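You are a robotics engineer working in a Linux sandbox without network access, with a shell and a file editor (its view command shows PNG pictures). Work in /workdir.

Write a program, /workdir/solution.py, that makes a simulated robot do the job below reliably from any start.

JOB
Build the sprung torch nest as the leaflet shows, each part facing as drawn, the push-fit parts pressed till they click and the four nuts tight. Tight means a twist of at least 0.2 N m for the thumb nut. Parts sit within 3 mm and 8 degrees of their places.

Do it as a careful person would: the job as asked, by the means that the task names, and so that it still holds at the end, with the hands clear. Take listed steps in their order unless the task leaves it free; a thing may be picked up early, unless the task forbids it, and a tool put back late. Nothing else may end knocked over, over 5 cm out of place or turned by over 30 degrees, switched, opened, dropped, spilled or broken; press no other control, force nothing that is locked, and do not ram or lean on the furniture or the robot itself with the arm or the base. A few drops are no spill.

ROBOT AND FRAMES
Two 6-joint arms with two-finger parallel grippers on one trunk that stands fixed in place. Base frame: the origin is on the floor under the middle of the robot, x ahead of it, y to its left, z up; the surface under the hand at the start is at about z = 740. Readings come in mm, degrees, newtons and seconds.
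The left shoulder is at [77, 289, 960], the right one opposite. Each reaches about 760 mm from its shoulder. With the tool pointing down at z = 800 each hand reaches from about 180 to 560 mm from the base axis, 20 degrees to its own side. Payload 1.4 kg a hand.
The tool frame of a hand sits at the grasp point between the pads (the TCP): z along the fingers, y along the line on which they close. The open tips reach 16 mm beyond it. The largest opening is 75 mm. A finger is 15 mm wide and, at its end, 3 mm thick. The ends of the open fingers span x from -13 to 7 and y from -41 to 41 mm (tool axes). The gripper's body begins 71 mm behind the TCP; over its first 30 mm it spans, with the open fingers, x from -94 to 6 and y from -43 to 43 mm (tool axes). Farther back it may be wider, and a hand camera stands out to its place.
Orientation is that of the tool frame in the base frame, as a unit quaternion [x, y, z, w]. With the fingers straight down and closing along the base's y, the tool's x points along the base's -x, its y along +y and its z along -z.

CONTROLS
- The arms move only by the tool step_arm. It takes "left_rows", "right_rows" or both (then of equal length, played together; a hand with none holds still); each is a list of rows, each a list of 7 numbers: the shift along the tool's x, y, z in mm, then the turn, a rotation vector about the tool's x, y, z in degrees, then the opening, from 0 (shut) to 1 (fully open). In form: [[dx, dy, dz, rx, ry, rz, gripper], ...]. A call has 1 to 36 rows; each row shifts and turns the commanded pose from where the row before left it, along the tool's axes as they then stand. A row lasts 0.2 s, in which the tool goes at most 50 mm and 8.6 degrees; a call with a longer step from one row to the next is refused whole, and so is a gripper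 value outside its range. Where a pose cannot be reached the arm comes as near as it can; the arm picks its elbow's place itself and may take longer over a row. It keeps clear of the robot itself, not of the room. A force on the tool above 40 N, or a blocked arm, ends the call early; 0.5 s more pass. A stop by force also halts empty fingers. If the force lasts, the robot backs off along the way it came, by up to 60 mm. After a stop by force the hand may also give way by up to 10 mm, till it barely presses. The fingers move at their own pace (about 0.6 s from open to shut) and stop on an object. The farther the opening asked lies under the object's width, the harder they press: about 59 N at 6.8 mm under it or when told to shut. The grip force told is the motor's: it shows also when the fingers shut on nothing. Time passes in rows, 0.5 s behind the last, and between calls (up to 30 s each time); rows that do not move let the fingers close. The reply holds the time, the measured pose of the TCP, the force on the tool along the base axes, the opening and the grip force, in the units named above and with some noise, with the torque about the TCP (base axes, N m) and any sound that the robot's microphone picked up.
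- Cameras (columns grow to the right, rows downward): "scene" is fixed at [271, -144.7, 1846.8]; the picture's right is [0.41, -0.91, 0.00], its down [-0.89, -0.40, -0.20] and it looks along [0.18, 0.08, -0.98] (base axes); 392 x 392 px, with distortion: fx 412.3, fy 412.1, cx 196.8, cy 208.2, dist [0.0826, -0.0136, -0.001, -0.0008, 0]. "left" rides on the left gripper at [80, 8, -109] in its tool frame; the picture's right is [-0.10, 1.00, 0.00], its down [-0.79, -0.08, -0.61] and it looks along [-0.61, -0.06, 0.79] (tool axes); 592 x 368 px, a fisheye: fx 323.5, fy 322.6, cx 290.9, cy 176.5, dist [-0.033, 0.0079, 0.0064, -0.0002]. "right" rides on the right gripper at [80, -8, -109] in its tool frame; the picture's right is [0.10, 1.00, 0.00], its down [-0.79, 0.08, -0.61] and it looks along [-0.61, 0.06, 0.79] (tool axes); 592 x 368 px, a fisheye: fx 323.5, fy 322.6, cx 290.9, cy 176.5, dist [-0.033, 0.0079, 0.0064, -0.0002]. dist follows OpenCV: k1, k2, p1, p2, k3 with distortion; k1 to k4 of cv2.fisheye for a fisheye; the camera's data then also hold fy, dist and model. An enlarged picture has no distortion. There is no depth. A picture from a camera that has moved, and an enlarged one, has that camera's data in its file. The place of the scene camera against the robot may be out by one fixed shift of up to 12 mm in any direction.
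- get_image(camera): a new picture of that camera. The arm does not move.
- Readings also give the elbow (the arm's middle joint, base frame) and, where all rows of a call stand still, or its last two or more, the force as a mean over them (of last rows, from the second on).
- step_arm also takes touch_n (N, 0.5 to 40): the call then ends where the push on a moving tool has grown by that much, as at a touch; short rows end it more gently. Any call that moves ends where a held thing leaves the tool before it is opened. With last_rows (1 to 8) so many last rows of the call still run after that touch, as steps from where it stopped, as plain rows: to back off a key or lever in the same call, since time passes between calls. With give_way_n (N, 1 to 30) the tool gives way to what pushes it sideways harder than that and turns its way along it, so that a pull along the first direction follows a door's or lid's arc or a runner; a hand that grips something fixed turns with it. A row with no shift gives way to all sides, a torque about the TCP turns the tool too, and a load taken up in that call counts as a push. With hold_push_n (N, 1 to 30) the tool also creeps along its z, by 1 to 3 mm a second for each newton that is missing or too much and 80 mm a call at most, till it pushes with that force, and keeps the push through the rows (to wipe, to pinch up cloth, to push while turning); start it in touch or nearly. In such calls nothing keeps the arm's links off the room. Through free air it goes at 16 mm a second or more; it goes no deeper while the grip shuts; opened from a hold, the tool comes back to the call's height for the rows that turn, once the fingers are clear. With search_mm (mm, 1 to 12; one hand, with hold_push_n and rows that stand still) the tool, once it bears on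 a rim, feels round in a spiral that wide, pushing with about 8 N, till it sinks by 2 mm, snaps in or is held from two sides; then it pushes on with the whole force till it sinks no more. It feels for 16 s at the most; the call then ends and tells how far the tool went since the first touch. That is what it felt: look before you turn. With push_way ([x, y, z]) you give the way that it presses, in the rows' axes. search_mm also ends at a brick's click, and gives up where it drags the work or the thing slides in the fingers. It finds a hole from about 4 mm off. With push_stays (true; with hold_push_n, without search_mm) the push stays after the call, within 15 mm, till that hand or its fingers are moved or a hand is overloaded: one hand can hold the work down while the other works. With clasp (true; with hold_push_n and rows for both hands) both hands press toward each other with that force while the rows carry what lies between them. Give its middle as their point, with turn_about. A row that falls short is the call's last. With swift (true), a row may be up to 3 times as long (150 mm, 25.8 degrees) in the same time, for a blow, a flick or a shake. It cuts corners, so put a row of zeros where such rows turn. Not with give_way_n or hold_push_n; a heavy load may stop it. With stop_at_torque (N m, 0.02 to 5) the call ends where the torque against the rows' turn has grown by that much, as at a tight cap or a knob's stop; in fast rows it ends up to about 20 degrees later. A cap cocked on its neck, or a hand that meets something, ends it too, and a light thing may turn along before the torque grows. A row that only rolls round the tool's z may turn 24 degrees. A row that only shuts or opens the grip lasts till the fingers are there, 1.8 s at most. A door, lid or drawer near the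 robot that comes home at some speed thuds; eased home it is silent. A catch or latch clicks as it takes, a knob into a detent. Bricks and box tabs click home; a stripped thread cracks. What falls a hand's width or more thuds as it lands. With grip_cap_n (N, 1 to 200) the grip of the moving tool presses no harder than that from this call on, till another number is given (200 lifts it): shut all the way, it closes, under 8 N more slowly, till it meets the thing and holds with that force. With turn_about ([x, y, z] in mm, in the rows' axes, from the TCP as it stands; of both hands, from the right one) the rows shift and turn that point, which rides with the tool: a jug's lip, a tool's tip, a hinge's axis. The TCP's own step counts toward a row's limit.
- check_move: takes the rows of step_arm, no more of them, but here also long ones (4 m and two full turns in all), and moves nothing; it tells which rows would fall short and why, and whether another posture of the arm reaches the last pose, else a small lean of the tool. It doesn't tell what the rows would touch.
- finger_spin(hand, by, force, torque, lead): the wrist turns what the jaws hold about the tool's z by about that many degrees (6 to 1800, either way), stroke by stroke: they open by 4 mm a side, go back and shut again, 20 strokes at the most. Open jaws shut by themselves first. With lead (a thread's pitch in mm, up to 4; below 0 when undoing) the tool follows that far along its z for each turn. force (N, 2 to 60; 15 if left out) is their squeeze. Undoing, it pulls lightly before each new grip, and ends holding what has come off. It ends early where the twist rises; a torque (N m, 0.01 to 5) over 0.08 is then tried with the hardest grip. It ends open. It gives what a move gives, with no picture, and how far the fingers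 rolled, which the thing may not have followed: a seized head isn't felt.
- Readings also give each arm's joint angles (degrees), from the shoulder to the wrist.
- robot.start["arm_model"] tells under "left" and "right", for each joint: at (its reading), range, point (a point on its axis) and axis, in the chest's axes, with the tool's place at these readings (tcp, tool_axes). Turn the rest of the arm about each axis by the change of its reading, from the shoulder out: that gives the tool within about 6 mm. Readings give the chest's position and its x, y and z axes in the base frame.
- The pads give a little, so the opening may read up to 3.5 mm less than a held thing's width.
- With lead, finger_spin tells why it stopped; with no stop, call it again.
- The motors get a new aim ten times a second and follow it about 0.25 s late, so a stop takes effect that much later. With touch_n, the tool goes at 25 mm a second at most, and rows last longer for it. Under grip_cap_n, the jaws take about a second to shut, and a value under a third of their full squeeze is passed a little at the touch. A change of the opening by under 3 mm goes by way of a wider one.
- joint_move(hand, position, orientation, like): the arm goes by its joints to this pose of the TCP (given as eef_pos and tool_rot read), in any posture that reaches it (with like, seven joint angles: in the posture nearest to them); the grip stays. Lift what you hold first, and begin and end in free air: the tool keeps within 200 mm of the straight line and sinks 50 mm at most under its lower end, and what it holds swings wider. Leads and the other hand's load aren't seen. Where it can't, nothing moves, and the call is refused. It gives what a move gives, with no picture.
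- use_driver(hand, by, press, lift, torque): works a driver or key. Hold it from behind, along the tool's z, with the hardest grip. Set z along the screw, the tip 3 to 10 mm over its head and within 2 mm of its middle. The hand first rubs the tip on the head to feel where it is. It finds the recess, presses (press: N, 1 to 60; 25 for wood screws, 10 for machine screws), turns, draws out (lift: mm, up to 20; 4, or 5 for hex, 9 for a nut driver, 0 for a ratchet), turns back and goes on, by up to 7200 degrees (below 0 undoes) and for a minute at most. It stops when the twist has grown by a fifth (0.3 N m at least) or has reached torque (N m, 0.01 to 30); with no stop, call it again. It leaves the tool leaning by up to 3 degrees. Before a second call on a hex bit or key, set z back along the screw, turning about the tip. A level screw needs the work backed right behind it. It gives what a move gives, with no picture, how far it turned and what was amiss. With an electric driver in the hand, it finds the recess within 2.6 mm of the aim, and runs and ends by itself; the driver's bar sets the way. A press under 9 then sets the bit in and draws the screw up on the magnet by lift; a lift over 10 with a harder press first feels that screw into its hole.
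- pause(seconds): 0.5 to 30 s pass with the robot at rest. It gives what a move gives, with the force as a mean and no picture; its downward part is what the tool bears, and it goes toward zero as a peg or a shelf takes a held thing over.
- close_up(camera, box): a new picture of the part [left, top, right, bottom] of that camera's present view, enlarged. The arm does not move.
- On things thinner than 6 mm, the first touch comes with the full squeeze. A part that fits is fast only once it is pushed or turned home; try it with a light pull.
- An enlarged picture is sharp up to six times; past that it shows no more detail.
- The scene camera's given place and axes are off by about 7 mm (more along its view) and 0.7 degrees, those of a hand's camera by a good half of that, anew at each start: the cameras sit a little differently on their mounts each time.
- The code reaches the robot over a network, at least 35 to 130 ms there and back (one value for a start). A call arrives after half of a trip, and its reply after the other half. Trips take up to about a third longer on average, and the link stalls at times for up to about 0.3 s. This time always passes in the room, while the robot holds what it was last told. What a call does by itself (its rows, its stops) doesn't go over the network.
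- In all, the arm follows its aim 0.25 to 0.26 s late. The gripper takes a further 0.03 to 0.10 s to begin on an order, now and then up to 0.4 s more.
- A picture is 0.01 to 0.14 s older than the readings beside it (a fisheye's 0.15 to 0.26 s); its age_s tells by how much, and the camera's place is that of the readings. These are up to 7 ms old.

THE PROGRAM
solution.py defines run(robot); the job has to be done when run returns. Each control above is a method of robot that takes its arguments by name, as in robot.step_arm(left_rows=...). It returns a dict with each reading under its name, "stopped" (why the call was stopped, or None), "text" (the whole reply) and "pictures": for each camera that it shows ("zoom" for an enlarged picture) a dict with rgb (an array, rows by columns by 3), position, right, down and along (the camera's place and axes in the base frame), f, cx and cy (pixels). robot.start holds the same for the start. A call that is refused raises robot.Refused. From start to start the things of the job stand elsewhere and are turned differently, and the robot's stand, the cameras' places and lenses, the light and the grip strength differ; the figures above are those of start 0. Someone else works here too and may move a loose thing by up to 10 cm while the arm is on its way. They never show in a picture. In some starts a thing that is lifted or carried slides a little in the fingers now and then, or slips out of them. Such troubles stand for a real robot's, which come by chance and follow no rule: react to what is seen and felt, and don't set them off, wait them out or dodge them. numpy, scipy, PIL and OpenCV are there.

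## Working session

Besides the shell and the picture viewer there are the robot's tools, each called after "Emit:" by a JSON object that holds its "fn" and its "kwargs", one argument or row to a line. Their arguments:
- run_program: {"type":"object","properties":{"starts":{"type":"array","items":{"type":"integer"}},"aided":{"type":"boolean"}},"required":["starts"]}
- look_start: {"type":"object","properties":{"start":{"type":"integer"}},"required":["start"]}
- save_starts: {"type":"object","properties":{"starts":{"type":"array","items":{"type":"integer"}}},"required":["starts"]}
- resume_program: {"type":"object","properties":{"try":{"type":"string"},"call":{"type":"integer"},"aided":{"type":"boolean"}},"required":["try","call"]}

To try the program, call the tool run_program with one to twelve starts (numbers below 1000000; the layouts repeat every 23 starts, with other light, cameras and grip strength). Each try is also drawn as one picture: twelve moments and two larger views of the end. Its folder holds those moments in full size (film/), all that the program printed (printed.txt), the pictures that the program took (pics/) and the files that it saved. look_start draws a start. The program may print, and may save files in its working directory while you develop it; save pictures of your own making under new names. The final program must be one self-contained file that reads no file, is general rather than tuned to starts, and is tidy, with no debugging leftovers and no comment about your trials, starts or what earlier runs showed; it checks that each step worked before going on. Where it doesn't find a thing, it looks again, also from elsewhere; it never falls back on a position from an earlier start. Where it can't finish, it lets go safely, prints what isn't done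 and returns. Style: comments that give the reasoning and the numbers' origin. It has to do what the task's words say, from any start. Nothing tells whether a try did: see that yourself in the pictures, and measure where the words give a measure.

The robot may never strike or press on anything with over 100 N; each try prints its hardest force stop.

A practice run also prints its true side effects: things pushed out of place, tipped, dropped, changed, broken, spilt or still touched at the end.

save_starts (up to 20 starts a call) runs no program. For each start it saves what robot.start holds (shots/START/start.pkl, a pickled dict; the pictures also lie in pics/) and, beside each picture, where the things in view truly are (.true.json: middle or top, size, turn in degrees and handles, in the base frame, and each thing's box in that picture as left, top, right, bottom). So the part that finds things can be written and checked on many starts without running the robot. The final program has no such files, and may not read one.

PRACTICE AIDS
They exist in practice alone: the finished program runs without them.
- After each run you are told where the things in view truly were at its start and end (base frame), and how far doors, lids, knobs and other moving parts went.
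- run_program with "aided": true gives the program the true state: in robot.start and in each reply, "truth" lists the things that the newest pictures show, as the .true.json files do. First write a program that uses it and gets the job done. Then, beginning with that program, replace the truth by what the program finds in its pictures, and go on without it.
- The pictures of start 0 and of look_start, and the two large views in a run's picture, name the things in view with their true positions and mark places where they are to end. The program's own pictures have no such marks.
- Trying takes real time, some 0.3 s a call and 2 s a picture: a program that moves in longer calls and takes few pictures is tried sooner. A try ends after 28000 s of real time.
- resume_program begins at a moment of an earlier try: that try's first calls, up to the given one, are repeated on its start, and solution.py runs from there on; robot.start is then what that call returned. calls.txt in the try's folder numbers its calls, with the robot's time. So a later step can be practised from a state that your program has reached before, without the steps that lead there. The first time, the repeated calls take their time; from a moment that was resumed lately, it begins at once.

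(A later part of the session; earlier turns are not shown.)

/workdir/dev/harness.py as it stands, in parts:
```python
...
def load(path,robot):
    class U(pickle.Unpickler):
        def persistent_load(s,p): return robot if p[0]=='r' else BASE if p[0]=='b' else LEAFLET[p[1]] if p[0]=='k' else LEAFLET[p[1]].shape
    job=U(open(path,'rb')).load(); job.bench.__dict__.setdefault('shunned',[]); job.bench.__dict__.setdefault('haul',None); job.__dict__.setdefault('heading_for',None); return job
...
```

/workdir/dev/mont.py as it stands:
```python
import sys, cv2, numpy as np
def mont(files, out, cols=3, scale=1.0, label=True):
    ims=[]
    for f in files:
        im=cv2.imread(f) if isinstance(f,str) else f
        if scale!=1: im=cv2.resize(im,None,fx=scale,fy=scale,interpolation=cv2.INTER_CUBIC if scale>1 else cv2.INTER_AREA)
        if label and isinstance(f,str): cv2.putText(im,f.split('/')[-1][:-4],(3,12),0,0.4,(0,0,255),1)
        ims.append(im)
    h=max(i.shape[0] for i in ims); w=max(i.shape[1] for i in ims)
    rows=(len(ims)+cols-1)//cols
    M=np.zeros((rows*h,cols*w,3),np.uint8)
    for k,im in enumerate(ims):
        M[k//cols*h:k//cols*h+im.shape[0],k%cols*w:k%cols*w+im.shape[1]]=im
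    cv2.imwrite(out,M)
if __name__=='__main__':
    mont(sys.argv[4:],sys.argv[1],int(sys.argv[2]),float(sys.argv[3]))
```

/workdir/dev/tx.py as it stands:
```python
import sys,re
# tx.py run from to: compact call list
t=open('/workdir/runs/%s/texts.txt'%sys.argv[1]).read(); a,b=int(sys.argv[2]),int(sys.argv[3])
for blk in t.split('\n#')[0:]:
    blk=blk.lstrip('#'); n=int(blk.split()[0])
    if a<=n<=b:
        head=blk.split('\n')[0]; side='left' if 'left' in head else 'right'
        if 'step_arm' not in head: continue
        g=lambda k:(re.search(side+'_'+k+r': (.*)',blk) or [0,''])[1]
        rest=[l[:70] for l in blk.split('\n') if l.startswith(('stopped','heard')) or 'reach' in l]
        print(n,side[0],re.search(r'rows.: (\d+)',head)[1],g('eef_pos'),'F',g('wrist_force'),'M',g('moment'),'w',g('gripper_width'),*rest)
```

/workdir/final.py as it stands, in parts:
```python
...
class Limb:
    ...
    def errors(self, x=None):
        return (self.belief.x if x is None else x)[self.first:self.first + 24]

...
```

```bash
cd /workdir/runs; sed -n 20,110p 056_start63/out.txt | cut -c1-170
```

```text
[25 56s r83 c18] leg limit switch left [525. 250.] (557,7) h-4 t30 q[-35  62  45  43 -17 -24] (520,251) h-10 t30 q[-7 37 95 15  0  6]
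[27 64s r89 c19]   facing 0.9 0.65 0.49
[27 64s r89 c19] locate limit switch [0.9] [-0.5   0.08  1.67] z 3.1 yaw 177 lean 1.1
[31 70s r94 c19] in hand limit switch 0.86 [ 0.2 -0.7 -1.   0.3  0.1  0.1]
[31 70s r94 c19]   at grasp [ 0.6 -0.2 -0.9 -0.2  0.2 -0.2] [-0.17 -1.02  0.48]
[32 71s r95 c19]   width 12.8 (np.float64(14.0), np.float64(14.0))
[34 75s r100 c19] in hand limit switch 0.9 [-0.1 -0.1  0.1  0.3  0.2  0.2]
[35 78s r102 c19]   put down [ 5.2  1.7 -2.   0.1 -0.9 -0.2]
[37 80s r104 c19] haul [-26.87  26.87   0.  ] right (644,-76) h-4 t45 q[25 72 32 38 21 18] 4.015147780522797
[42 90s r115 c20] sight 0.76 [-3.3  3.4  1.6  0.1  0.1 -0.4]
[42 90s r115 c20]   surprise 8 [-0.  0. -0. -0. -0. -0.]
[46 94s r122 c21] sight 0.74 [-1.8  1.2 -0.3  0.2  0.   0. ]
[46 94s r122 c21]   surprise 6 [-0.  0. -0.  0.  0. -0.]
[48 99s r125 c21]   width 34.1 (np.float64(34.5),)
[49 100s r126 c21]   hauled 34.3 7.0 [-0.1  4.  -2.1 -0.6 -0.7  0.1] [7.9, -6.3, -6.7] 
[50 101s r127 c21]   hauled 33.8 7.8 [-0.1  4.6 -2.1 -0.6 -1.   0.2] [8.5, -6.9, -8.9] 
[51 103s r129 c21]   hauled 33.5 8.6 [-0.   5.  -2.3 -0.6 -1.   0.2] [10.9, -6.1, -8.7] 
[52 104s r130 c21]   hauled 33.0 9.4 [-0.3  5.3 -3.2 -0.6 -1.2  0.3] [18.0, -2.3, -10.7] 
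[53 106s r131 c21]   hauled 31.7 10.200000000000001 [ 0.9  6.8 -2.6 -0.1 -1.2  0.5] [-1.3, -13.0, -6.9] 
[54 107s r132 c21]   hauled 30.3 11.000000000000002 [ 1.4  7.2 -4.2  0.  -1.3  0.7] [6.8, -9.5, -10.2] 
[55 109s r133 c21]   hauled 29.4 11.800000000000002 [ 1.6  8.1 -4.5 -0.  -1.3  0.9] [9.0, -8.8, -10.3] 
[56 110s r135 c21]   hauled 27.0 12.600000000000003 [ 2.4  9.4 -6.5  0.1 -1.2  0.9] [18.2, -3.8, -12.1] 
[57 112s r137 c21]   hauled 23.4 12.600000000000003 [ 4.2 11.7 -8.8  0.1 -1.2  0.9] [21.5, -5.2, -12.6] 
[58 114s r138 c21]   hauled 19.5 12.600000000000003 [  6.6  13.7 -11.1   0.1  -1.    0.9] [15.9, -4.6, -10.8] 
[59 115s r139 c21]   hauled 14.8 12.600000000000003 [  9.6  16.5 -13.7   0.1  -0.8   0.7] [3.7, -12.7, -8.8] 
[60 116s r140 c21]   hauled 14.2 13.400000000000004 [  9.6  16.7 -14.4   0.1  -0.8   0.7] [15.7, -7.2, -11.1] 
[61 118s r141 c21]   hauled 9.4 13.400000000000004 [ 11.8  19.7 -17.5   0.3  -0.7   0.6] [16.1, -6.2, -11.3] 
[62 120s r143 c21]   hauled 3.7 13.400000000000004 [ 15.3  23.3 -20.4   0.   -0.5   0.2] [5.0, -12.3, -9.7] 
[63 121s r144 c21]   hauled 3.3 14.200000000000005 [ 15.6  23.4 -20.6   0.2  -0.5   0.2] [8.6, -11.0, -8.1] 
[64 122s r144 c21]   hauled 2.7 15.000000000000005 [ 15.9  23.8 -21.1   0.2  -0.5   0.4] [13.0, -10.2, -6.8] 
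[70 128s r152 c22] sight 0.73 [ 0.   0.7  0.   0.   0.  -0.6]
[70 128s r152 c22]   surprise 0 [-0.  0. -0.  0.  0.  0.]
[70 128s r154 c24]   way thumb nut [ 764. -308.] 24.5 0 thumb nut 0
[72 135s r158 c24] locate thumb nut [0.97] [ 9.53 -5.86 -1.09] z -1.1 yaw 0 lean 0.3
[72 135s r159 c25] rake thumb nut right [-86.93  23.29   0.  ] 5.810667271537383
[75 140s r163 c25] locate thumb nut [0.92] [ 0.71 -1.01 -0.17] z -1.3 yaw 0 lean 0.4
[77 147s r168 c26] locate tube [0.89] [3.3 1.2 0.5] z 0.5 yaw 0 lean 0.6
[78 147s r170 c27] slot 134 54.6 10.4
[78 147s r172 c27] leg tube right last (424,-114) h-6 t70 q[ 41  29 127 -34  44  17] (763,-313) h-10 t70 q[ 2 73 36  5 12  1]
[80 155s r177 c28] locate tube [0.92] [-0.74 -1.7   1.91] z 2.4 yaw 134 lean 0.8
[84 160s r181 c28] in hand tube 0.91 [-0.   0.3 -0.4  0.4 -0.4  0. ]
[84 160s r181 c28]   at grasp [-2.7  1.8  1.4  0.  -0.2  0.1] [1.77 2.26 2.12]
[85 162s r182 c28]   width 40.5 (np.float64(42.0), np.float64(42.0))
[88 170s r190 c28] in hand tube 0.98 [-0.4  0.7 -0.   0.6  0.  -0. ]
[89 172s r192 c28]   over [-0.41 -0.33 30.  ] [ 2. 70. 35.  8. 12.  1.] 
[90 176s r194 c28]   set [0.09 1.55 3.49] 
[91 184s r201 c28]   drawn [-86.99  23.33   1.31] 
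[95 196s r214 c29] in hand tube 0.99 [ 0.4 -0.7 -2.   0.2 -0.9  0. ]
[96 198s r216 c29]   put down [-0.7 -2.4  0.9 -0.3  0.3  0.2]
[100 207s r222 c29] locate thumb nut [0.98] [ 1.9  -0.73  0.76] z -0.5 yaw 0 lean 0.2
[100 207s r225 c32] leg limit switch left [300.  50.] (519,246) h80 t25 q[-12  50  67  61 -27 -88] (301,54) h-100 t25 q[-45  25 113  24  19  57]
[103 220s r233 c32]   facing 0.84 0.56 0.76
[103 220s r233 c32] locate limit switch [0.84] [ 1.51  4.   -2.06] z -2.1 yaw 169 lean 0.8
[107 225s r237 c32] in hand limit switch 0.72 [-0.   0.5  0.9  0.1  0.1  0.2]
[107 225s r237 c32]   at grasp [-0.3  0.2  0.6 -0.1  0.  -0.2] [ 0.21  0.49 -0.39]
[108 226s r238 c32]   width 27.2 (np.float64(28.0), np.float64(28.0))
[111 237s r247 c33] in hand limit switch 0.86 [ 0.   0.   0.4 -0.7  0.2  0.2]
[112 239s r248 c33]   put down [-2.8  0.6  0.8  0.3  0.8  0.4]
[114 241s r250 c33] leg limit switch right last (296,44) h80 t40 q[ 49  34 108   6 -19 -28] (625,-56) h-6 t40 q[27 76 20 53 21 23]
[117 251s r257 c33]   facing 0.78 0.55 0.99
[117 251s r257 c33] locate limit switch [0.49 0.47 0.77 0.78 0.76] [-1.79  5.7   4.25] z 4.2 yaw -11 lean 1.2
[121 257s r261 c34] in hand limit switch 0.75 [ 0.4 -0.7 -0.2  0.1  0.2  0.4]
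[121 257s r261 c34]   at grasp [-0.8  2.  -0.  -0.2 -0.1 -0.3] [2.   0.62 0.55]
[122 258s r262 c34]   width 27.3 (np.float64(28.0), np.float64(28.0))
[126 267s r272 c34] in hand limit switch 0.78 [-0.3  0.   0.1  0.3  0.1 -0.1]
[126 267s r277 c36] sight 0.79 [-2.   7.1  0.8 -0.2 -0.1 -0.1]
[126 267s r278 c36]   surprise 26 [-0.  0.  0. -0. -0. -0.]
[126 267s r278 c36]   seen [-4.1 -1.7 31.9  1.9  1.3 -0. ] clear 25.0 []
[130 273s r285 c36] in hand limit switch 0.74 [-0.   0.  -0.  -0.   0.1 -0. ]
[130 273s r287 c37] sight 0.38 [-0.8  5.6  6.3  1.2 -0.6 -0.7]
Trouble with the limit switch: the nest is not where it was
Trouble while clearing up: stopped in row 25 (right hand): the force on the tool passed its limit at 40 N (the readings are from after the stop); the commanded pose is no
[135 285s r298 c38] in hand limit switch 0.36 [ 0.9  0.2  3.5  0.  -0.6  0.4]
[136 288s r300 c38]   put down [-1.2 -2.6 -7.2 -1.3  0.3  0.2]
[160 331s r333 c39] nest 0.8 [ 0.6 -3.4 -2.1 -0.1  0.1  0.3]
[160 331s r340 c42] tube [(0.9, 0.73, array([500.,   4.])), (0.26, 0.63, array([ 816., -428.])), (0.41, 0.54, array([736., -40.])), (0.22, 0.47, array([ 728., -432.])), (
[160 331s r340 c42] ring [(0.91, 0.88, array([ 644., -336.]))]
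[160 331s r340 c42] sensor [(0.61, 0.72, array([452., 112.]))]
[160 331s r341 c43] limit switch [(0.57, 0.94, array([ 564., -220.]))]
[160 331s r341 c43] stop buffer [(0.81, 0.7, array([380.,  84.])), (0.62, 0.64, array([324., 232.]))]
[160 331s r341 c43] red spring [(0.91, 0.9, array([312., 172.])), (0.9, 0.85, array([480., 312.]))]
[160 331s r341 c43] blue spring [(0.88, 0.77, array([508., -80.])), (0.85, 0.73, array([464., 204.])), (0.57, 0.45, array([484., 396.]))]
[160 331s r341 c43] thumb nut [(0.7, 0.63, array([ 508., -284.])), (0.7, 0.61, array([ 452., -224.])), (0.76, 0.6, array([ 688., -288.])), (0.63, 0.53, array([348., -60.]
[160 331s r343 c44] guide bush [(0.93, 0.84, array([ 376., -328.])), (0.88, 0.84, array([ 536., -148.])), (0.84, 0.82, array([ 396., -240.])), (0.87, 0.77, array([428.,  
[160 331s r343 c44] stock [('plate', array([643.35, 217.5 ])), ('tube', array([500.,   4.])), ('ring', array([ 644., -336.])), ('sensor', array([452., 112.])), ('limit sw
[160 331s r346 c47] leg limit switch right last (557,-221) h10 t40 q[10 46 85 13  1 -4] (623,-59) h25 t40 q[23 69 35 40  0 -5]
[162 344s r361 c52]   facing 0.35 0.35 0.0
[162 344s r361 c52] locate limit switch [0.33 0.32 0.33 0.25 0.33 0.2  0.2  0.2  0.33 0.35 0.33 0.33 0.22 0.21 0.23 0.2  0.23 0.23 0.22 0.31 0.16 0.19 0.33 0.23] [ 8.81 -
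Trouble with the limit switch: the limit switch is not where it should be
[192 401s r406 c53] nest 0.79 [ 0.8 -0.2  0.8 -0.3  0.   0. ]
[192 401s r412 c56] tube [(0.91, 0.71, array([500.,   8.])), (0.26, 0.64, array([ 816., -428.])), (0.37, 0.54, array([736., -36.])), (0.24, 0.52, array([ 392., -436.])), 
```

```bash
cd /workdir/runs; sed -n 30,44p 056_start107/out.txt | cut -c1-190; sed -n 222,258p 056_start107/out.txt | cut -c1-190;  sed -n 160,200p 056_start114/out.txt | cut -c1-170
```

```text
[38 84s r110 c18]   facing 0.93 0.58 0.6
[38 84s r110 c18] locate limit switch [0.93] [ 1.45  0.76 -0.12] z -1.2 yaw 164 lean 0.9
[42 90s r116 c19] in hand limit switch 0.89 [ 0.2 -0.6 -0.1  0.3 -0.1 -0.2]
[42 90s r116 c19]   at grasp [ 0.2 -1.   0.3 -0.2 -0.2  0.1] [-0.98  0.03 -0.33]
[43 91s r116 c19]   width 12.5 (np.float64(14.0), np.float64(14.0))
[47 99s r128 c19] in hand limit switch 0.83 [ 0.5 -0.4  0.5 -0.2 -0.6 -0.1]
[47 99s r130 c20] sight 0.74 [-5.8  8.3  2.9 -0.1  0.4  0.2]
[47 99s r130 c20]   surprise 38 [-0.  0. -0. -0.  0.  0.]
[47 99s r130 c20]   seen [ 4.7 -7.2 20.4  0.4 -0.8 -0.4] clear 13.5 []
[51 104s r137 c20] in hand limit switch 0.89 [-0.2 -0.1 -0.2 -0.  -0.4  0.1]
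[51 104s r140 c23] sight 0.38 [ 9.5 11.8  0.7  1.5  0.2  0.2]
Trouble with the limit switch: the nest is not where it was
[54 114s r148 c23] in hand limit switch 0.89 [-0.1  0.  -0.1 -0.  -0.3 -0.3]
[55 119s r151 c23]   put down [42.2 -4.7  2.1 -0.8 -9.5  0.1]
[79 161s r185 c23] nest 0.81 [ 1.6 -0.1  1.3 -0.1 -0.2 -0. ]
[319 635s r664 c78]   surprise 3 [-0.  0. -0.  0. -0. -0.]
[319 635s r665 c78] examine blue spring 0.71 [ 0.1  0.   0.1 -0.2  0.2  0. ]
[319 635s r665 c79] leg plate left [325.  75.] (653,115) h-0 t35 q[-20  66  42  35 -12 -16] (321,71) h40 t35 q[-55  31 105  42 -36 -95]
[322 646s r671 c79] locate plate [0.76 0.55 0.36 0.31 0.3 ] [ 0.09  0.74 -1.6 ] z -1.6 yaw -90 lean 0.4
[326 651s r675 c80] in hand plate 0.73 [-1.5  0.8 -0.2 -0.2  0.2  0.1]
[326 651s r675 c80]   at grasp [-1.1 -1.5  0.3 -0.  -0.4 -0.2] [-1.54  1.17  0.44]
[328 654s r678 c80]   width 33.0 (np.float64(33.4), np.float64(33.4))
[332 666s r686 c80] in hand plate 0.77 [-0.  -0.3 -2.  -0.7  0.2  0.2]
[333 668s r688 c80]   put down [ 0.6 -3.3  0.  -0.2  0.1 -0.1]
[335 670s r690 c80] leg plate right last (319,69) h40 t30 q[55 41 90 25  7 13] (553,-109) h-0 t30 q[23 53 55 49 11 21]
[338 679s r696 c80] locate plate [0.77 0.77 0.39 0.36 0.3 ] [-1.41  8.97  5.8 ] z 5.8 yaw -50 lean 0.9
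[338 679s r696 c81] leg plate right last (318,78) h40 t30 q[56 41 88 27  7 14] (553,-109) h-0 t30 q[23 53 55 49 11 21]
[339 679s r698 c81] locate plate [0.76 0.77 0.76 0.32 0.26] [-0.02 -0.05 -0.02] z 5.8 yaw -50 lean 0.9
[343 685s r701 c81] in hand plate 0.79 [ 0.6  0.1 -0.4  0.4  0.9 -0.2]
[343 685s r701 c81]   at grasp [-1.   1.1 -2.9  0.1 -0.4 -0.1] [ 1.1  -0.46  3.05]
[344 687s r702 c81]   stuck 1 [-0.24  0.    0.   -0.   -0.   -0.  ]
[345 688s r703 c81]   stuck 2 [-0.    0.    0.   -0.54 -0.   -0.  ]
[348 691s r705 c81] in hand plate 0.79 [ 0.2  0.2 -0.2  0.4  1.  -0.2]
[348 691s r705 c81]   at grasp [-4.   0.9 -0.4 -0.1 -1.   0.2] [0.9  3.48 2.46]
[351 694s r708 c81] in hand plate 0.77 [-0.1 -0.2  0.3  0.4  0.9 -0.2]
[351 694s r708 c81]   at grasp [-2.   1.1  0.4 -0.2 -0.6  0.1] [1.1  2.   0.71]
[353 697s r711 c81]   width 33.2 (np.float64(33.4), np.float64(33.4))
Trouble with the plate: stopped in row 19 (right hand): the held thing left the tool; the commanded pose is now the measured one
[385 759s r754 c82] nest 0.72 [ 0.3  1.2 -0.2  0.  -0.1 -0. ]
[385 759s r760 c85] tube [(0.76, 0.84, array([ 628., -336.])), (0.49, 0.52, array([ 752., -108.])), (0.45, 0.5, array([752., -28.])), (0.37, 0.48, array([220., 416.])), (0.35, 0.46, array([ 
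[385 759s r761 c86] ring [(0.87, 0.89, array([ 424., -304.]))]
[385 759s r762 c86] sensor [(0.53, 0.48, array([460.,  68.]))]
[385 759s r762 c86] thumb nut [(0.63, 0.57, array([ 420., -196.])), (0.64, 0.55, array([ 472., -436.])), (0.6, 0.49, array([ 356., -280.])), (0.3, 0.24, array([488., -20.]))]
[385 759s r765 c87] guide bush [(0.76, 0.87, array([ 424., -400.])), (0.83, 0.86, array([376., -96.])), (0.87, 0.85, array([ 524., -380.])), (0.82, 0.74, array([ 680., -440.])), (0.49, 0.64,
[385 759s r765 c87] stock [('limit switch', array([0., 0.])), ('stop buffer', array([-52.,   0.])), ('stop buffer', array([52.,  0.])), ('red spring', array([-86.,  34.])), ('red spring', ar
[411 810s r800 c89] thumb nut [(0.3, 0.22, array([488., -20.]))]
[411 810s r800 c89] stock [('limit switch', array([0., 0.])), ('stop buffer', array([-52.,   0.])), ('stop buffer', array([52.,  0.])), ('red spring', array([-86.,  34.])), ('red spring', ar
[411 810s r803 c91] leg plate right last (426,-24) h23 t30 q[37 43 87 27  6 12] (554,-109) h-0 t30 q[23 53 55 50 11 20]
[413 817s r807 c91] locate plate [0.28 0.2  0.24 0.19 0.26] [ 0.01  1.63 12.05] z 12.1 yaw -67 lean 2.3
Trouble with the plate: the plate is not where it should be
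[444 876s r847 c92] nest 0.72 [-0.9  0.4 -0.1  0.1 -0.1  0.1]
[444 876s r849 c95] tube [(0.75, 0.84, array([ 628., -336.])), (0.23, 0.56, array([ 224., -480.])), (0.46, 0.52, array([ 756., -104.])), (0.48, 0.49, array([752., -28.])), (0.34, 0.44, array
[216 414s r458 c47]   SEATED blue spring [ 0.9 -1.2 -0.7 -0.9  0.4 -0.1] []
[222 418s r465 c48] sight 0.77 [0.4 1.  0.3 0.1 0.2 0.1]
[222 418s r465 c48]   surprise 3 [0. 0. 0. 0. 0. 0.]
[222 418s r465 c48] examine blue spring 0.7 [-0.  -0.5  0.1  0.2  0.1 -0. ]
[222 418s r467 c49] leg plate left last (661,205) h-1 t40 q[-10  65  47  30  -9 -10] (544,-59) h-0 t40 q[-41  65  34  50 -28 -36]
[225 429s r472 c49] locate plate [0.69 0.69 0.34 0.35 0.24] [ 3.26  0.65 -1.71] z -1.7 yaw -91 lean 0.2
[229 434s r476 c49] in hand plate 0.7 [-0.8 -0.1 -0.5 -0.3  0.1  0.2]
[229 434s r476 c49]   at grasp [-1.4 -0.9 -0.5  0.1  0.  -0.2] [-0.95  0.75  1.3 ]
[232 437s r479 c49] in hand plate 0.68 [ 0.4  0.1 -0.2 -0.3  0.1  0.1]
[232 437s r479 c49]   at grasp [-1.4  0.2  0.2 -0.  -0.1 -0. ] [0.16 1.23 0.79]
[234 439s r480 c49]   width 33.2 (np.float64(33.4), np.float64(33.4))
Trouble with the plate: stopped in row 10 (left hand): the held thing left the tool; the commanded pose is now the measured one
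[265 493s r520 c50] nest 0.79 [ 0.5 -0.9 -0.2 -0.3 -0.1 -0.2]
[265 493s r525 c54] tube [(0.87, 0.74, array([ 400., -240.])), (0.43, 0.54, array([732., -40.])), (0.4, 0.53, array([736.,  28.])), (0.28, 0.51, array([ 816., -420.])), (
[265 493s r526 c54] ring [(0.82, 0.81, array([ 480., -316.]))]
[265 493s r527 c54] sensor [(0.66, 0.86, array([440., -60.]))]
[265 493s r527 c55] thumb nut [(0.61, 0.61, array([ 564., -364.])), (0.5, 0.57, array([ 360., -368.])), (0.62, 0.55, array([ 516., -228.])), (0.61, 0.53, array([ 688., -3
[265 493s r529 c56] guide bush [(0.81, 0.85, array([460.,  20.])), (0.83, 0.85, array([636.,  60.])), (0.86, 0.85, array([ 460., -208.])), (0.87, 0.83, array([384., -92.]
[265 493s r529 c56] stock [('limit switch', array([0., 0.])), ('stop buffer', array([-52.,   0.])), ('stop buffer', array([52.,  0.])), ('red spring', array([-86.,  34.])
[265 493s r536 c59] leg plate left last (664,207) h-1 t40 q[-10  65  46  30  -9 -10] (543,-59) h-0 t40 q[-41  65  34  50 -28 -36]
[268 510s r543 c59] locate plate [0.71 0.71 0.35 0.34 0.26] [ 0.42  0.2  -1.72] z -1.7 yaw -91 lean 0.2
[272 515s r547 c59] in hand plate 0.71 [ 0.2  0.3 -0.4 -0.2 -0.   0.1]
[272 515s r547 c59]   at grasp [ 0.3 -0.7 -0.6  0.2  0.2 -0.1] [-0.79 -0.64  0.25]
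[274 518s r550 c59]   width 32.9 (np.float64(33.4), np.float64(33.4))
Trouble with the plate: stopped in row 9 (left hand): the held thing left the tool; the commanded pose is now the measured one
[305 571s r591 c60] nest 0.8 [ 0.9  0.4 -0.7 -0.2 -0.3 -0.1]
[305 571s r597 c64] tube [(0.78, 0.74, array([ 400., -236.])), (0.41, 0.57, array([732., -40.])), (0.29, 0.55, array([ 816., -424.])), (0.38, 0.52, array([732.,  24.])), 
[305 571s r597 c64] ring [(0.82, 0.82, array([ 480., -316.]))]
[305 571s r597 c64] sensor [(0.67, 0.85, array([444., -60.]))]
[305 571s r598 c65] thumb nut [(0.61, 0.56, array([ 564., -364.])), (0.57, 0.53, array([ 688., -372.])), (0.63, 0.53, array([ 516., -228.])), (0.48, 0.52, array([ 360., -
[305 571s r599 c66] guide bush [(0.83, 0.86, array([636.,  60.])), (0.85, 0.86, array([ 460., -208.])), (0.78, 0.85, array([460.,  20.])), (0.85, 0.85, array([388., -92.]
[305 571s r599 c66] stock [('limit switch', array([0., 0.])), ('stop buffer', array([-52.,   0.])), ('stop buffer', array([52.,  0.])), ('red spring', array([-86.,  34.])
[305 571s r602 c69] leg plate left last (659,207) h-1 t40 q[-10  64  49  29  -9 -10] (543,-60) h-1 t40 q[-41  65  33  50 -28 -36]
[308 587s r611 c69] locate plate [0.69 0.69 0.69 0.34 0.23] [ 0.62 -0.25 -2.03] z -2.0 yaw -91 lean 0.2
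[312 592s r615 c69] in hand plate 0.69 [-0.8  0.2  0.3 -0.1  0.1  0.1]
[312 592s r615 c69]   at grasp [-4.  -2.4  1.4  0.1 -1.  -0.3] [-2.41  4.14  1.56]
[315 595s r619 c69] in hand plate 0.71 [-0.6 -0.2 -0.2 -0.1  0.1  0.1]
[315 595s r619 c69]   at grasp [-1.4 -1.9  1.   0.2 -0.4 -0. ] [-1.98  1.81  0.22]
[317 598s r622 c69]   width 32.7 (np.float64(33.4), np.float64(33.4))
[322 607s r632 c70] in hand plate 0.67 [-0.   0.  -1.2 -0.5  0.1  0.2]
[322 607s r632 c70]   edges 362
```

```bash
cd /workdir/dev; R=/workdir/runs; python3 mont.py /workdir/v/a.png 2 1 $R/056_start63/dbg/0126_sight.jpg $R/056_start63/dbg/0130_sight.jpg $R/056_start107/dbg/0047_sight.jpg $R/056_start107/dbg/0051_sight.jpg; python3 tx.py 056_start63 122 140 | cut -c1-190; python3 tx.py 056_start107 43 60 | cut -c1-190; cat ../src/30_view.py
```

```text
122 r 1 [303.3, 44.1, 760.1] F [-0.8, -1.1, 0.4] M [0.0, 0.04, 0.06] w 27.3
123 r 32 [634.5, -52.9, 813.3] F [2.5, 0.8, 2.4] M [-0.02, -0.07, 0.01] w 27.3
127 r 12 [632.7, -59.3, 794.9] F [0.6, -1.0, 0.9] M [0.01, -0.03, -0.06] w 27.3
131 r 1 [629.2, -59.1, 790.9] F [-1.3, -0.9, -0.2] M [-0.02, 0.02, 0.0] w 27.3
132 r 25 [538.4, -228.0, 770.6] F [-4.9, -1.3, -0.7] M [0.01, 0.01, 0.05] w 27.4 stopped in row 25 (right hand): the force on the tool passed its limit
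133 r 1 [542.5, -226.9, 772.5] F [-5.7, -1.3, -0.4] M [0.04, 0.0, 0.01] w 27.4
134 r 7 [582.3, -222.5, 777.4] F [4.5, 1.4, -1.0] M [-0.01, 0.09, 0.01] w 27.4
136 r 10 [570.9, -223.9, 748.5] F [-2.5, 0.1, 5.7] M [-0.12, 0.13, 0.01] w 27.4
137 r 1 [574.0, -223.0, 750.7] F [-4.7, 0.1, 0.5] M [-0.03, 0.04, -0.04] w 27.4
138 r 1 [577.1, -222.6, 753.0] F [-3.6, -0.4, -0.3] M [0.04, -0.02, 0.0] w 36.2
139 r 19 [303.2, -270.0, 981.2] F [-0.8, -0.3, 0.1] M [-0.01, -0.01, -0.03] w 36.2
140 l 12 [299.6, 237.2, 948.6] F [-0.9, 0.7, -0.6] M [0.02, 0.01, 0.01] w 75.0
43 r 1 [526.3, -301.3, 757.9] F [0.1, -0.2, 0.8] M [-0.05, 0.01, 0.01] w 12.5
44 r 30 [555.2, -114.1, 807.5] F [-12.2, -2.3, -1.3] M [0.05, -0.09, 0.02] w 12.5
48 r 9 [556.9, -111.6, 797.6] F [2.8, 0.5, 0.2] M [-0.07, -0.01, -0.01] w 12.5
52 r 1 [549.9, -113.3, 790.2] F [3.4, 1.3, -0.5] M [-0.04, 0.07, -0.01] w 12.5
53 r 25 [399.0, -133.2, 781.3] F [-14.9, -7.9, 17.3] M [-0.05, -0.04, 0.02] w 12.5
55 r 21 [411.1, -124.2, 764.8] F [-13.5, -7.3, 27.1] M [0.02, -0.27, -0.01] w 12.5
56 r 1 [411.7, -126.6, 765.4] F [1.5, 1.3, 2.6] M [-0.1, 0.02, -0.03] w 12.5
57 r 1 [408.8, -126.7, 760.5] F [-0.9, -0.4, 0.9] M [0.01, 0.02, -0.02] w 20.6
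58 r 16 [295.6, -272.0, 985.4] F [-1.1, 0.4, 0.9] M [-0.05, 0.02, 0.04] w 20.6
59 l 7 [290.6, 237.3, 947.2] F [-0.5, 1.1, -0.8] M [-0.05, -0.03, -0.01] w 75.2
# ---------------------------------------------------------------- pictures and pose fitting

class View:
    """One picture with its lens. Points are in the camera's frame: x right, y down, z along."""
    BARE = 323.5                    # focal length of a hand camera's own picture, from the task

    def __init__(self, pic):
        self.focal = np.array([pic["f"], pic.get("fy", pic["f"])])
        self.centre = np.array([pic["cx"], pic["cy"]])
        self.model, self.dist = pic.get("model"), pic.get("dist")
        self.given = pose(pic["position"], Rotation.from_matrix(np.c_[pic["right"], pic["down"], pic["along"]]).as_matrix())
        self.rgb = cv2.GaussianBlur(pic["rgb"].astype(np.float32), (0, 0), 0.7)
        self.size = np.array(self.rgb.shape[1::-1])
        # Brightness and two colour differences. Colour counts for more, as shadows leave it alone.
        mix = np.array([[0.3, 0.5, 0.2], [1.2, -1.2, 0], [0, -1.2, 1.2]], np.float32)
        self.tint = cv2.transform(self.rgb, mix)

    def pixel(self, Y):
        if self.model == "fisheye":
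            r = np.maximum(np.hypot(Y[..., 0], Y[..., 1]), 1e-9)
            a = np.arctan2(r, Y[..., 2])
            xy = Y[..., :2] * (a * np.polyval([*self.dist[::-1], 1], a * a) / r)[..., None]
        else:
            xy = Y[..., :2] / np.maximum(Y[..., 2:], 1e-3)
            if self.dist is not None:
                k1, k2, p1, p2, k3 = self.dist
                x, y, r2 = xy[..., 0], xy[..., 1], (xy ** 2).sum(-1)
                s = np.polyval([k3, k2, k1, 1], np.minimum(r2, 2))
                xy = np.stack([x * s + 2 * p1 * x * y + p2 * (r2 + 2 * x * x),
                               y * s + p1 * (r2 + 2 * y * y) + 2 * p2 * x * y], -1)
        return xy * self.focal + self.centre

    def ray(self, u):
        """Unit rays of pixels: the lens law undone by iteration."""
        want = (np.asarray(u, float) - self.centre) / self.focal
        xy = want.copy()
        for _ in range(8):
            if self.model == "fisheye":
                a = np.linalg.norm(xy, axis=-1, keepdims=True)
                Y = np.concatenate([xy * np.sinc(a / math.pi), np.cos(a)], -1)
            else:
                Y = np.concatenate([xy, np.ones_like(xy[..., :1])], -1)
            xy = xy + want - (self.pixel(Y) - self.centre) / self.focal
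        return unit(Y)

    def inside(self, u, margin=2):
        return ((u >= margin) & (u <= self.size - 1 - margin)).all(-1)

    @staticmethod
    def sample(image, u):
        flat = u.reshape(-1, 2).astype(np.float32)
        rows = np.vstack([flat, np.zeros((-len(flat) % 512, 2), np.float32)]).reshape(-1, 512, 2)
        out = cv2.remap(image, rows, None, cv2.INTER_LINEAR, borderMode=cv2.BORDER_REPLICATE)
        return out.reshape(-1, *image.shape[2:])[:len(flat)].reshape(*u.shape[:-1], *image.shape[2:])

    def silhouette(self, shape, T, grow=0):
        """The pixels that a shape at pose T covers, made wider by grow pixels."""
        mask = np.zeros(self.rgb.shape[:2], np.uint8)
        for skin in shape.skins:
            Y = apply(T, skin)
            Y = Y[unit(Y)[:, 2] > 0.05]
            if len(Y) > 2:
                cv2.fillConvexPoly(mask, cv2.convexHull(np.round(self.pixel(Y)).astype(np.int32)), 1)
        return cv2.dilate(mask, np.ones((2 * grow + 1,) * 2, np.uint8)) > 0

    def trace(self, shape, T, cover=(), most=500):
        """The visible edge points of a shape at pose T: points, pixels, inward normals, tones, weights.
        cover lists the (shape, pose) of things that may stand in front; they get 1.5 mm of margin."""
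        eye = inv(T)[:3, 3]
        E = shape.outline(eye)
        Y = apply(T, E[:, :3])
        keep = (Y[:, 2] > 20) & self.inside(self.pixel(Y), 3)
        E = E[keep][::max(1, keep.sum() // (2 * most))]
        E = E[~shape.hides(eye, E[:, :3])]
        for other, To in cover:
            E = E[~other.hides(inv(To)[:3, 3], apply(inv(To) @ T, E[:, :3]), 1.5)]
        u = self.pixel(apply(T, E[:, :3]))
        along = self.pixel(apply(T, E[:, :3] + 0.1 * E[:, 3:6])) - u
        n = unit(along)[:, ::-1] * [1, -1]
        n *= np.where(((self.pixel(apply(T, E[:, :3] + 0.1 * E[:, 6:9])) - u) * n).sum(1) < 0, -1, 1)[:, None]
        # An edge seen end on crowds its points together: they count by the length that shows.
        length = np.linalg.norm(along, axis=1)
        weight = E[:, 10] * np.minimum(1, length / max(np.median(length), 1e-9)) if len(E) else length
        return E[:, :3], u, n, E[:, 9], weight

    def contrast(self, u, n, tone, steps):
        """Strength of an edge at each of these steps along each normal, in grey levels a pixel."""
        at = u[:, None] + steps[:, None] * n[:, None]
        slope = (self.sample(self.tint, at + 0.75 * n[:, None]) - self.sample(self.tint, at - 0.75 * n[:, None])) / 1.5
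        return np.linalg.norm(slope, axis=-1) * (slope[..., 0] * tone[:, None] >= 0)


class Fit:
    """A fitted pose in the camera's frame, the share of the edges that were found where it puts
    them, and the information matrix of a nudge in the shape's own frame."""

    def __init__(self, T, share=0.0, info=None):
        self.T, self.share, self.info = T, share, np.zeros((6, 6)) if info is None else info


def refine(views, shape, T, slack, cover=(), reach=4.0, prior=None):
    """Moves a shape till its edges lie on those of the pictures, all from one camera place.
    slack: expected error of the prior pose, three mm and three degrees in the shape's frame.
    reach: how far from the edges T may be, in pixels of the bare camera."""
    prior = T if prior is None else prior
    hold = np.diag(1 / np.r_[slack[:3], np.radians(slack[3:])] ** 2)
    fit = Fit(T)
    for far in [reach * k for k in (1, 0.7, 0.45, 0.3, 0.2) if reach * k > 1] + [1.0, 0.7, 0.7]:
        rows = []
        for view in views:
            P, u, n, tone, weight = view.trace(shape, T, cover)
            if len(P) < 8:
                continue
            zoom = view.focal[0] / View.BARE
            span = max(2.0, far * zoom)
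            steps = np.arange(-span - 0.5, span + 0.6, 0.5)
            g = view.contrast(u, n, tone, steps)
            # The strongest peak wins, with a leaning to near ones; a parabola gives its exact place.
            peak = (g[:, 1:-1] >= g[:, :-2]) & (g[:, 1:-1] > g[:, 2:])
            vote = np.sqrt(g[:, 1:-1]) * peak * np.exp(-0.7 * (steps[1:-1] / span) ** 2)
            k, i = vote.argmax(1) + 1, np.arange(len(g))
            lo, mid, hi = g[i, k - 1], g[i, k], g[i, k + 1]
            s = steps[k] + 0.25 * (lo - hi) / np.minimum(lo - 2 * mid + hi, -1e-6)
            seen = np.clip((mid - 1.5) / 4, 0, 1) * (vote.max(1) > 0)      # grain reaches about 1.5
            Y = apply(T, P)
            pull = np.stack([((view.pixel(Y + 0.01 * T[:3, a]) - u) * n).sum(1) / 0.01 for a in range(3)], 1)
            # Points of one picture err together, so a whole picture counts as some 40 of them.
            sigma = 0.25 + 0.09 * zoom
            rows.append((np.c_[pull, np.cross(P, pull)] / sigma, s * (seen > 0) / sigma, seen, weight,
                         weight * min(1, 40 / weight.sum()), np.full(len(s), max(1.2, 0.3 * span / sigma))))
        if not rows:
            return Fit(T)
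        A, r, seen, weight, count, scale = (np.concatenate(c) for c in zip(*rows))
        off, x = six(inv(prior) @ T), np.zeros(6)
        for _ in range(4):
            w = count * seen / (1 + ((r - A @ x) / scale) ** 2) ** 2
            info = A.T @ (A * w[:, None])
            x = np.linalg.solve(info + hold, A.T @ (w * r) - hold @ off)
        T = T @ nudge(x)
        fit = Fit(T, float((weight * np.minimum(1, 2 * seen) * (np.abs(r - A @ x) < 2.2)).sum() / weight.sum()), info)
    return fit


def slide(view, shape, T, span, cover=(), best=1, scored=False, steps=28):
    """Finds a shape up to span pixels from where T puts it: its outline is slid over the picture.
    Gives the best few poses, each T swung about the camera."""
    _, u, n, tone, weight = view.trace(shape, T, cover, 5 * steps)
    if len(u) < 8:
        return [(T, 0.0) if scored else T]
    step = max(1.0, span / steps)
    soft = cv2.GaussianBlur(view.tint, (0, 0), 0.6 * step)
    grid = np.arange(-span, span + 0.1, step)
    d = np.stack(np.meshgrid(grid, grid), -1)
    at = u + d[:, :, None]
    slope = view.sample(soft, at + step * n) - view.sample(soft, at - step * n)
    g = np.linalg.norm(slope, axis=-1) * (slope[..., 0] * tone >= 0)
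    score = ((g / (g + 15)) * view.inside(at) * weight).sum(-1).astype(np.float32)
    tops = np.argwhere(score >= cv2.dilate(score, np.ones((5, 5))))
    tops = sorted(tops, key=lambda k: -score[tuple(k)])[:best]
    mid = view.ray(u.mean(0))
    poses = [pose(R=turn(np.cross(mid, view.ray(u.mean(0) + d[tuple(k)])))) @ T for k in tops]
    return [(S, score[tuple(k)] / weight.sum()) for S, k in zip(poses, tops)] if scored else poses


def find_near(view, shape, T, slack, cover):
    """The best fit of a large thing within some millimetres of T. Long parallel edges let a fit
    stick to the wrong ones, so it starts from more and more places till the match is good."""
    fits = []
    for step, good in ((0, 0.6), (3.5, 0.42), (8, 0)):
        starts = [T @ pose((x, y, 0)) for x, y in rect(step, step)] if step else [T]
        starts += slide(view, shape, T, 14 + 3 * step, cover)
        fits += [refine([view], shape, S, slack, cover, 10, T) for S in starts]
        fit = max(fits, key=lambda f: f.share - 0.004 * norm((f.T - T)[:3, 3]))
        if fit.share > good:
            break
    return fit
```

View /workdir/v/a.png

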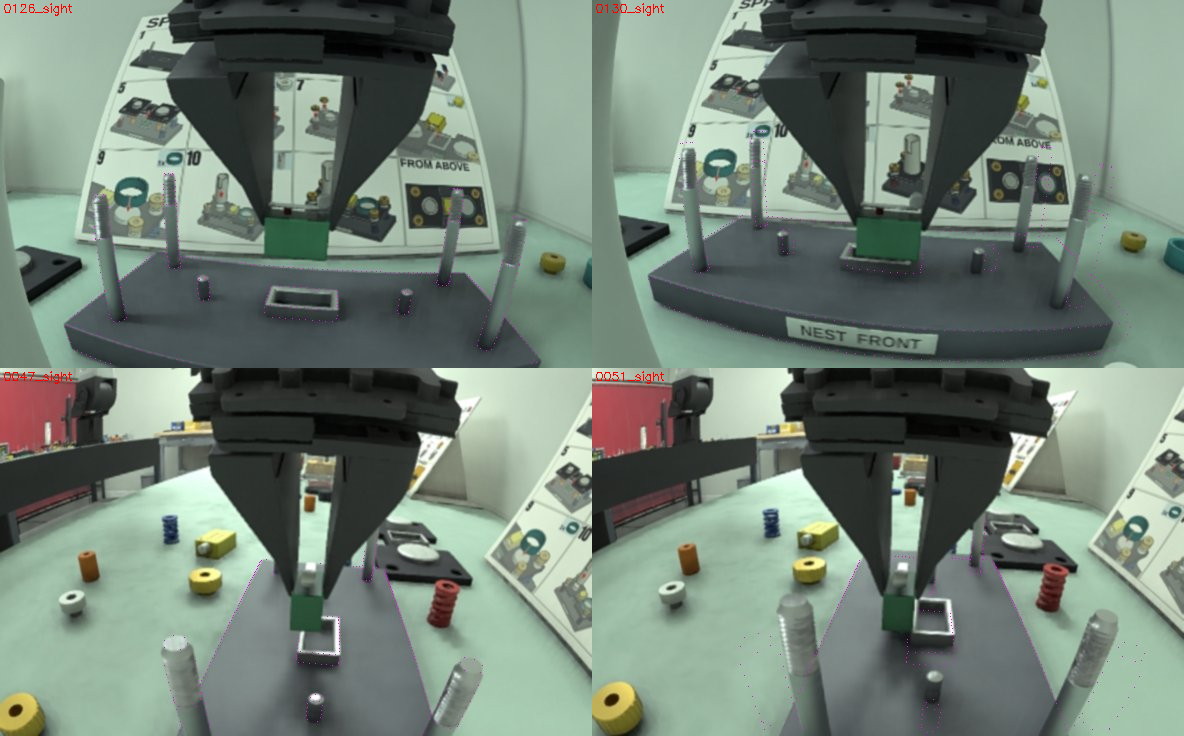

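```bash
cd /workdir/runs; for n in 48 52 53 55; do sed -n "/^#$n /,/^#$((n+1)) /p" 056_start107/texts.txt | grep "^#$n\|right_\(eef\|tool\|joint\|elbow\)\|heard\|stopp\|near"; done; for n in 127 131 132 133 134 136; do sed -n "/^#$n /,/^#$((n+1)) /p" 056_start63/texts.txt | grep "^#$n\|right_\(eef\|tool\|joint\|elbow\)\|heard\|stopp\|near"; done; grep -m1 stock 056_start107/out.txt; sed -n 20,30p 056_start107/out.txt | cut -c1-200; sed -n '/^def hand_points/,/^$/p' ../src/2*.py; sed -n '/^def gripper_shape/,/^$/p' ../src/2*.py
```

```text
#48 step_arm {'right_rows': 9}
right_eef_pos: [556.9, -111.6, 797.6]
right_tool_rot: [-0.673, 0.692, 0.216, 0.149]
right_joint angles: [15.6, 76.4, 0.0, 24.1, 76.1, 59.9, -71.9]
right_elbow: [329.7, -225.1, 1020.0]
#52 step_arm {'right_rows': 1}
right_eef_pos: [549.9, -113.3, 790.2]
right_tool_rot: [-0.671, 0.694, 0.223, 0.135]
right_joint angles: [15.7, 76.6, 0.0, 25.3, 76.4, 59.9, -71.9]
right_elbow: [328.2, -226.3, 1021.1]
#53 step_arm {'right_rows': 25}
right_eef_pos: [399.0, -133.2, 781.3]
right_tool_rot: [-0.256, 0.957, 0.049, 0.124]
right_joint angles: [25.4, 32.4, 0.0, 110.2, 22.4, 87.1, -4.1]
right_elbow: [206.0, -231.2, 1181.2]
#55 step_arm {'right_rows': 21}
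right_eef_pos: [411.1, -124.2, 764.8]
right_tool_rot: [-0.258, 0.955, 0.054, 0.133]
right_joint angles: [25.7, 36.4, 0.0, 108.2, 19.2, 86.8, -4.1]
right_elbow: [218.7, -226.1, 1175.8]
#127 step_arm {'right_rows': 12}
right_eef_pos: [632.7, -59.3, 794.9]
right_tool_rot: [0.013, 0.949, -0.046, 0.313]
right_joint angles: [26.8, 80.4, 0.0, 20.3, 48.1, 110.7, 22.6]
right_elbow: [308.9, -172.1, 1004.6]
#131 step_arm {'right_rows': 1}
right_eef_pos: [629.2, -59.1, 790.9]
right_tool_rot: [0.011, 0.95, -0.049, 0.308]
right_joint angles: [26.9, 79.6, 0.0, 22.7, 47.2, 110.7, 22.6]
right_elbow: [312.1, -172.1, 1006.5]
#132 step_arm {'right_rows': 25}
right_eef_pos: [538.4, -228.0, 770.6]
right_tool_rot: [-0.113, 0.961, 0.01, 0.252]
right_joint angles: [9.0, 43.5, 0.0, 96.6, 10.7, 90.0, -4.5]
right_elbow: [260.3, -272.4, 1151.8]
stopped in row 25 (right hand): the force on the tool passed its limit at 40 N (the readings are from after the stop); the commanded pose is now the measured one
#133 step_arm {'right_rows': 1}
right_eef_pos: [542.5, -226.9, 772.5]
right_tool_rot: [-0.114, 0.959, 0.01, 0.259]
right_joint angles: [9.0, 43.6, 0.0, 96.4, 10.0, 90.0, -4.5]
right_elbow: [257.9, -266.0, 1151.1]
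#134 step_arm {'right_rows': 7}
right_eef_pos: [582.3, -222.5, 777.4]
right_tool_rot: [-0.111, 0.941, 0.013, 0.32]
right_joint angles: [8.8, 46.5, 0.0, 92.7, 3.4, 90.0, -4.6]
right_elbow: [268.2, -270.2, 1141.7]
#136 step_arm {'right_rows': 10}
right_eef_pos: [570.9, -223.9, 748.5]
right_tool_rot: [-0.107, 0.949, 0.018, 0.297]
right_joint angles: [8.5, 49.6, 0.0, 93.6, 2.2, 89.2, -4.1]
right_elbow: [281.2, -268.9, 1131.3]
[22 38s r63 c11] stock [('plate', array([655.55, 118.6 ])), ('tube', array([ 624., -332.])), ('ring', array([ 668., -144.])), ('sensor', array([444.,  60.])), ('limit switch', array([ 520., -304.])), ('stop buffer', array([340., -36.])), ('stop buffer', array([528., 260.])), ('red spring', array([488., 136.])), ('red spring', array([644., -48.])), ('blue spring', array([380.,  76.])), ('blue spring', array([572.,  44.])), ('thumb nut', array([460., -28.])), ('thumb nut', array([ 416., -196.])), ('thumb nut', array([ 468., -432.])), ('thumb nut', array([ 352., -276.])), ('guide bush', array([372., -92.])), ('guide bush', array([ 520., -376.])), ('guide bush', array([ 676., -440.])), ('guide bush', array([ 420., -400.]))]
[24 53s r74 c13] locate ring [0.66 0.93 0.53] [4.85 6.12 2.06] z 2.1 yaw 0 lean 0.4
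[28 59s r79 c13] in hand ring 0.81 [ 2.   1.6 -0.1  0.3 -0.2  0. ]
[28 59s r79 c13]   at grasp [ 0.8 -0.7 -2.1  0.1 -0.1  0.1] [-0.71 -2.05  0.92]
[29 61s r80 c13]   width 54.7 (np.float64(56.0), np.float64(56.0))
[31 69s r90 c14] in hand ring 0.98 [ 0.   0.5  0.1  0.3 -0.1 -0. ]
[32 71s r92 c14]   put down [-2.1 -2.3 -3.3 -0.2  0.1 -0. ]
[34 73s r100 c17] leg limit switch right last (516,-304) h-0 t25 q[ 0 45 80 35 -1  0] (550,-109) h20 t25 q[21 58 51 51  0  1]
[36 80s r107 c18]   facing 0.86 0.61 0.25
[36 80s r107 c18] locate limit switch [0.86 0.38 0.57 0.62 0.28 0.22 0.28 0.23] [11.89 -1.02 -1.11] z -1.1 yaw 164 lean 0.2
[36 80s r107 c18] leg limit switch right last (527,-304) h-16 t30 q[ 1 45 82 29  8 15] (553,-112) h90 t30 q[ 16  71  25  80 -29 -71]
[38 84s r110 c18]   facing 0.93 0.58 0.6
def hand_points(width, side):
    """Points on the hand's outside in the tool frame, to keep it off things."""
    P = []
    for z in np.r_[16:-12:-4, -12:-65:-6.5]:
        back = np.interp(z, (-64, -48, -12, 16), (-92, -60, -29.5, -6.5))
        thick = np.interp(z, (-64, -48, -12, 16), (24, 22.2, 7.3, 2.5))
        P += [(x, s * (width / 2 + t), z) for x in np.linspace(7, back, 3 + int(-back / 12)) for s in (-1, 1)
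              for t in np.linspace(0, thick, 2 + int(thick / 10))]
    across = np.linspace(-43, 43, 13)                       # the body, as the task gives it
    P += [(x, y, -71) for x in np.linspace(-94, 6, 9) for y in across]
    P += [(x, y, z) for x in (-94, 6) for y in across for z in (-81, -91, -101)]
    P += [(50 * math.cos(a) - 44, 50 * math.sin(a), z) for a in np.arange(12) * math.pi / 6 for z in range(-120, -290, -32)]
    # The camera is a box of 20 by 20 by 24 mm behind its lens, on a thin strut.
    y = 8 if side == "left" else -8
    P += [(80 + 0.79 * up + 0.61 * back, y + aside, 0.61 * up - 0.79 * back - 109) for up in (-10, 0, 10) for aside in (-11, 0, 11) for back in (0, 12, 24)]
    P += [(x, y + aside, -113) for x in range(6, 80, 8) for aside in (-6, 6)]
    return np.array(P, np.float32)
# ---------------------------------------------------------------- the kit

def gripper_shape(width):
    """The hand in the tool frame, as the hand cameras show it. A finger has a straight edge at
    x = 7 and a sloping back, and thickens from 2.5 mm at its tip to 24 mm at its root."""
    g = Shape()
    for s in (-1, 1):
        def at(x, thick, z):
            return x, s * (width / 2 + thick), z
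```

```bash
cd /workdir/dev; R=/workdir/runs; python3 mont.py /workdir/v/a.png 2 0.8 $R/056_start107/dbg/0054_hand.jpg $R/056_start63/dbg/0135_hand.jpg; sed -n "/^#48 /,/^#49 /p;/^#53 /,/^#54 /p" $R/056_start107/texts.txt | grep -v left_; cat > t43.py <<'E'
from harness import *
for run in ('056_start107','056_start63'):
    for f in sorted(glob.glob('/workdir/runs/%s/ck_*.pkl'%run))[:3]:
        j=load(f,None)
        print(f.split('runs/')[1][:24],*[np.degrees(a.trail).round(2) for a in j.arms[1:]]); a=j.arms[1]; e=a.errors(); print(np.degrees(e[:9]),e[9:15])
E
python3 t43.py
```

```text
#48 step_arm {'right_rows': 9}
time: 103.2
right_eef_pos: [556.9, -111.6, 797.6]
right_tool_rot: [-0.673, 0.692, 0.216, 0.149]
right_wrist_force: [2.8, 0.5, 0.2]
right_moment: [-0.07, -0.01, -0.01]
right_gripper_width: 12.5
right_finger_force: 50.6
right_joint angles: [15.6, 76.4, 0.0, 24.1, 76.1, 59.9, -71.9]
right_elbow: [329.7, -225.1, 1020.0]
right joints allow a turn about the tool's z of: [0.0, -40.0]
chest position: [-0.0, -0.1, 960.1]
chest axes: [[1.0, 0.0, 0.0], [0.0, 1.0, 0.0], [0.0, 0.0, 1.0]]
#49 pause {'seconds': 0.5}
#53 step_arm {'right_rows': 25}
time: 113.5
right_eef_pos: [399.0, -133.2, 781.3]
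right_tool_rot: [-0.256, 0.957, 0.049, 0.124]
right_wrist_force: [-14.9, -7.9, 17.3]
right_moment: [-0.05, -0.04, 0.02]
right_gripper_width: 12.5
right_finger_force: 51.3
right_joint angles: [25.4, 32.4, 0.0, 110.2, 22.4, 87.1, -4.1]
right_elbow: [206.0, -231.2, 1181.2]
right joints allow a turn about the tool's z of: [120.0, -110.0]
chest position: [-0.4, -0.1, 960.1]
chest axes: [[1.0, 0.0, 0.0005], [0.0, 1.0, 0.0], [-0.0005, 0.0, 1.0]]
#54 close_up {'camera': 'right', 'box': [234, 88, 334, 188]}
056_start107/ck_0022_sur [-0.03 -0.12  0.29 -0.09  0.02  0.01  0.33  0.76  0.6   0.45  0.4   0.36]
[-0.06 -0.35 -0.03 -4.84  0.46 -0.34  0.03 -0.01 -0.06] [-18.92  -0.49   0.02   4.99   0.13  -6.64]
056_start107/ck_0097_lim [ 0.11  0.25 -0.89  0.38  0.04  0.13  0.35  0.83  0.65  0.33  0.34  0.38]
[-0.11  1.01 -0.25 -5.77  0.6  -0.27  0.11 -0.12 -0.48] [-20.87  -3.17   7.65   4.77   0.26  -6.61]
056_start107/ck_0117_sto [ 0.12  0.35 -0.81  0.36  0.08  0.3   0.34  0.83  0.62  0.33  0.34  0.37]
[-0.19  0.92 -0.2  -5.74  0.62 -0.47  0.23 -0.14 -0.24] [-19.88  -2.73   8.02   4.78   0.29  -6.62]
056_start63/ck_0022_surv [ 0.05 -0.11  0.08 -0.12  0.15  0.03  0.36  0.68  0.58  0.25  0.36  0.29]
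[-0.14 -0.36 -0.11 -3.66 -0.75  3.71  0.37 -0.08  0.11] [-15.39  -5.66   2.11  -0.61  -1.89  -0.97]
```

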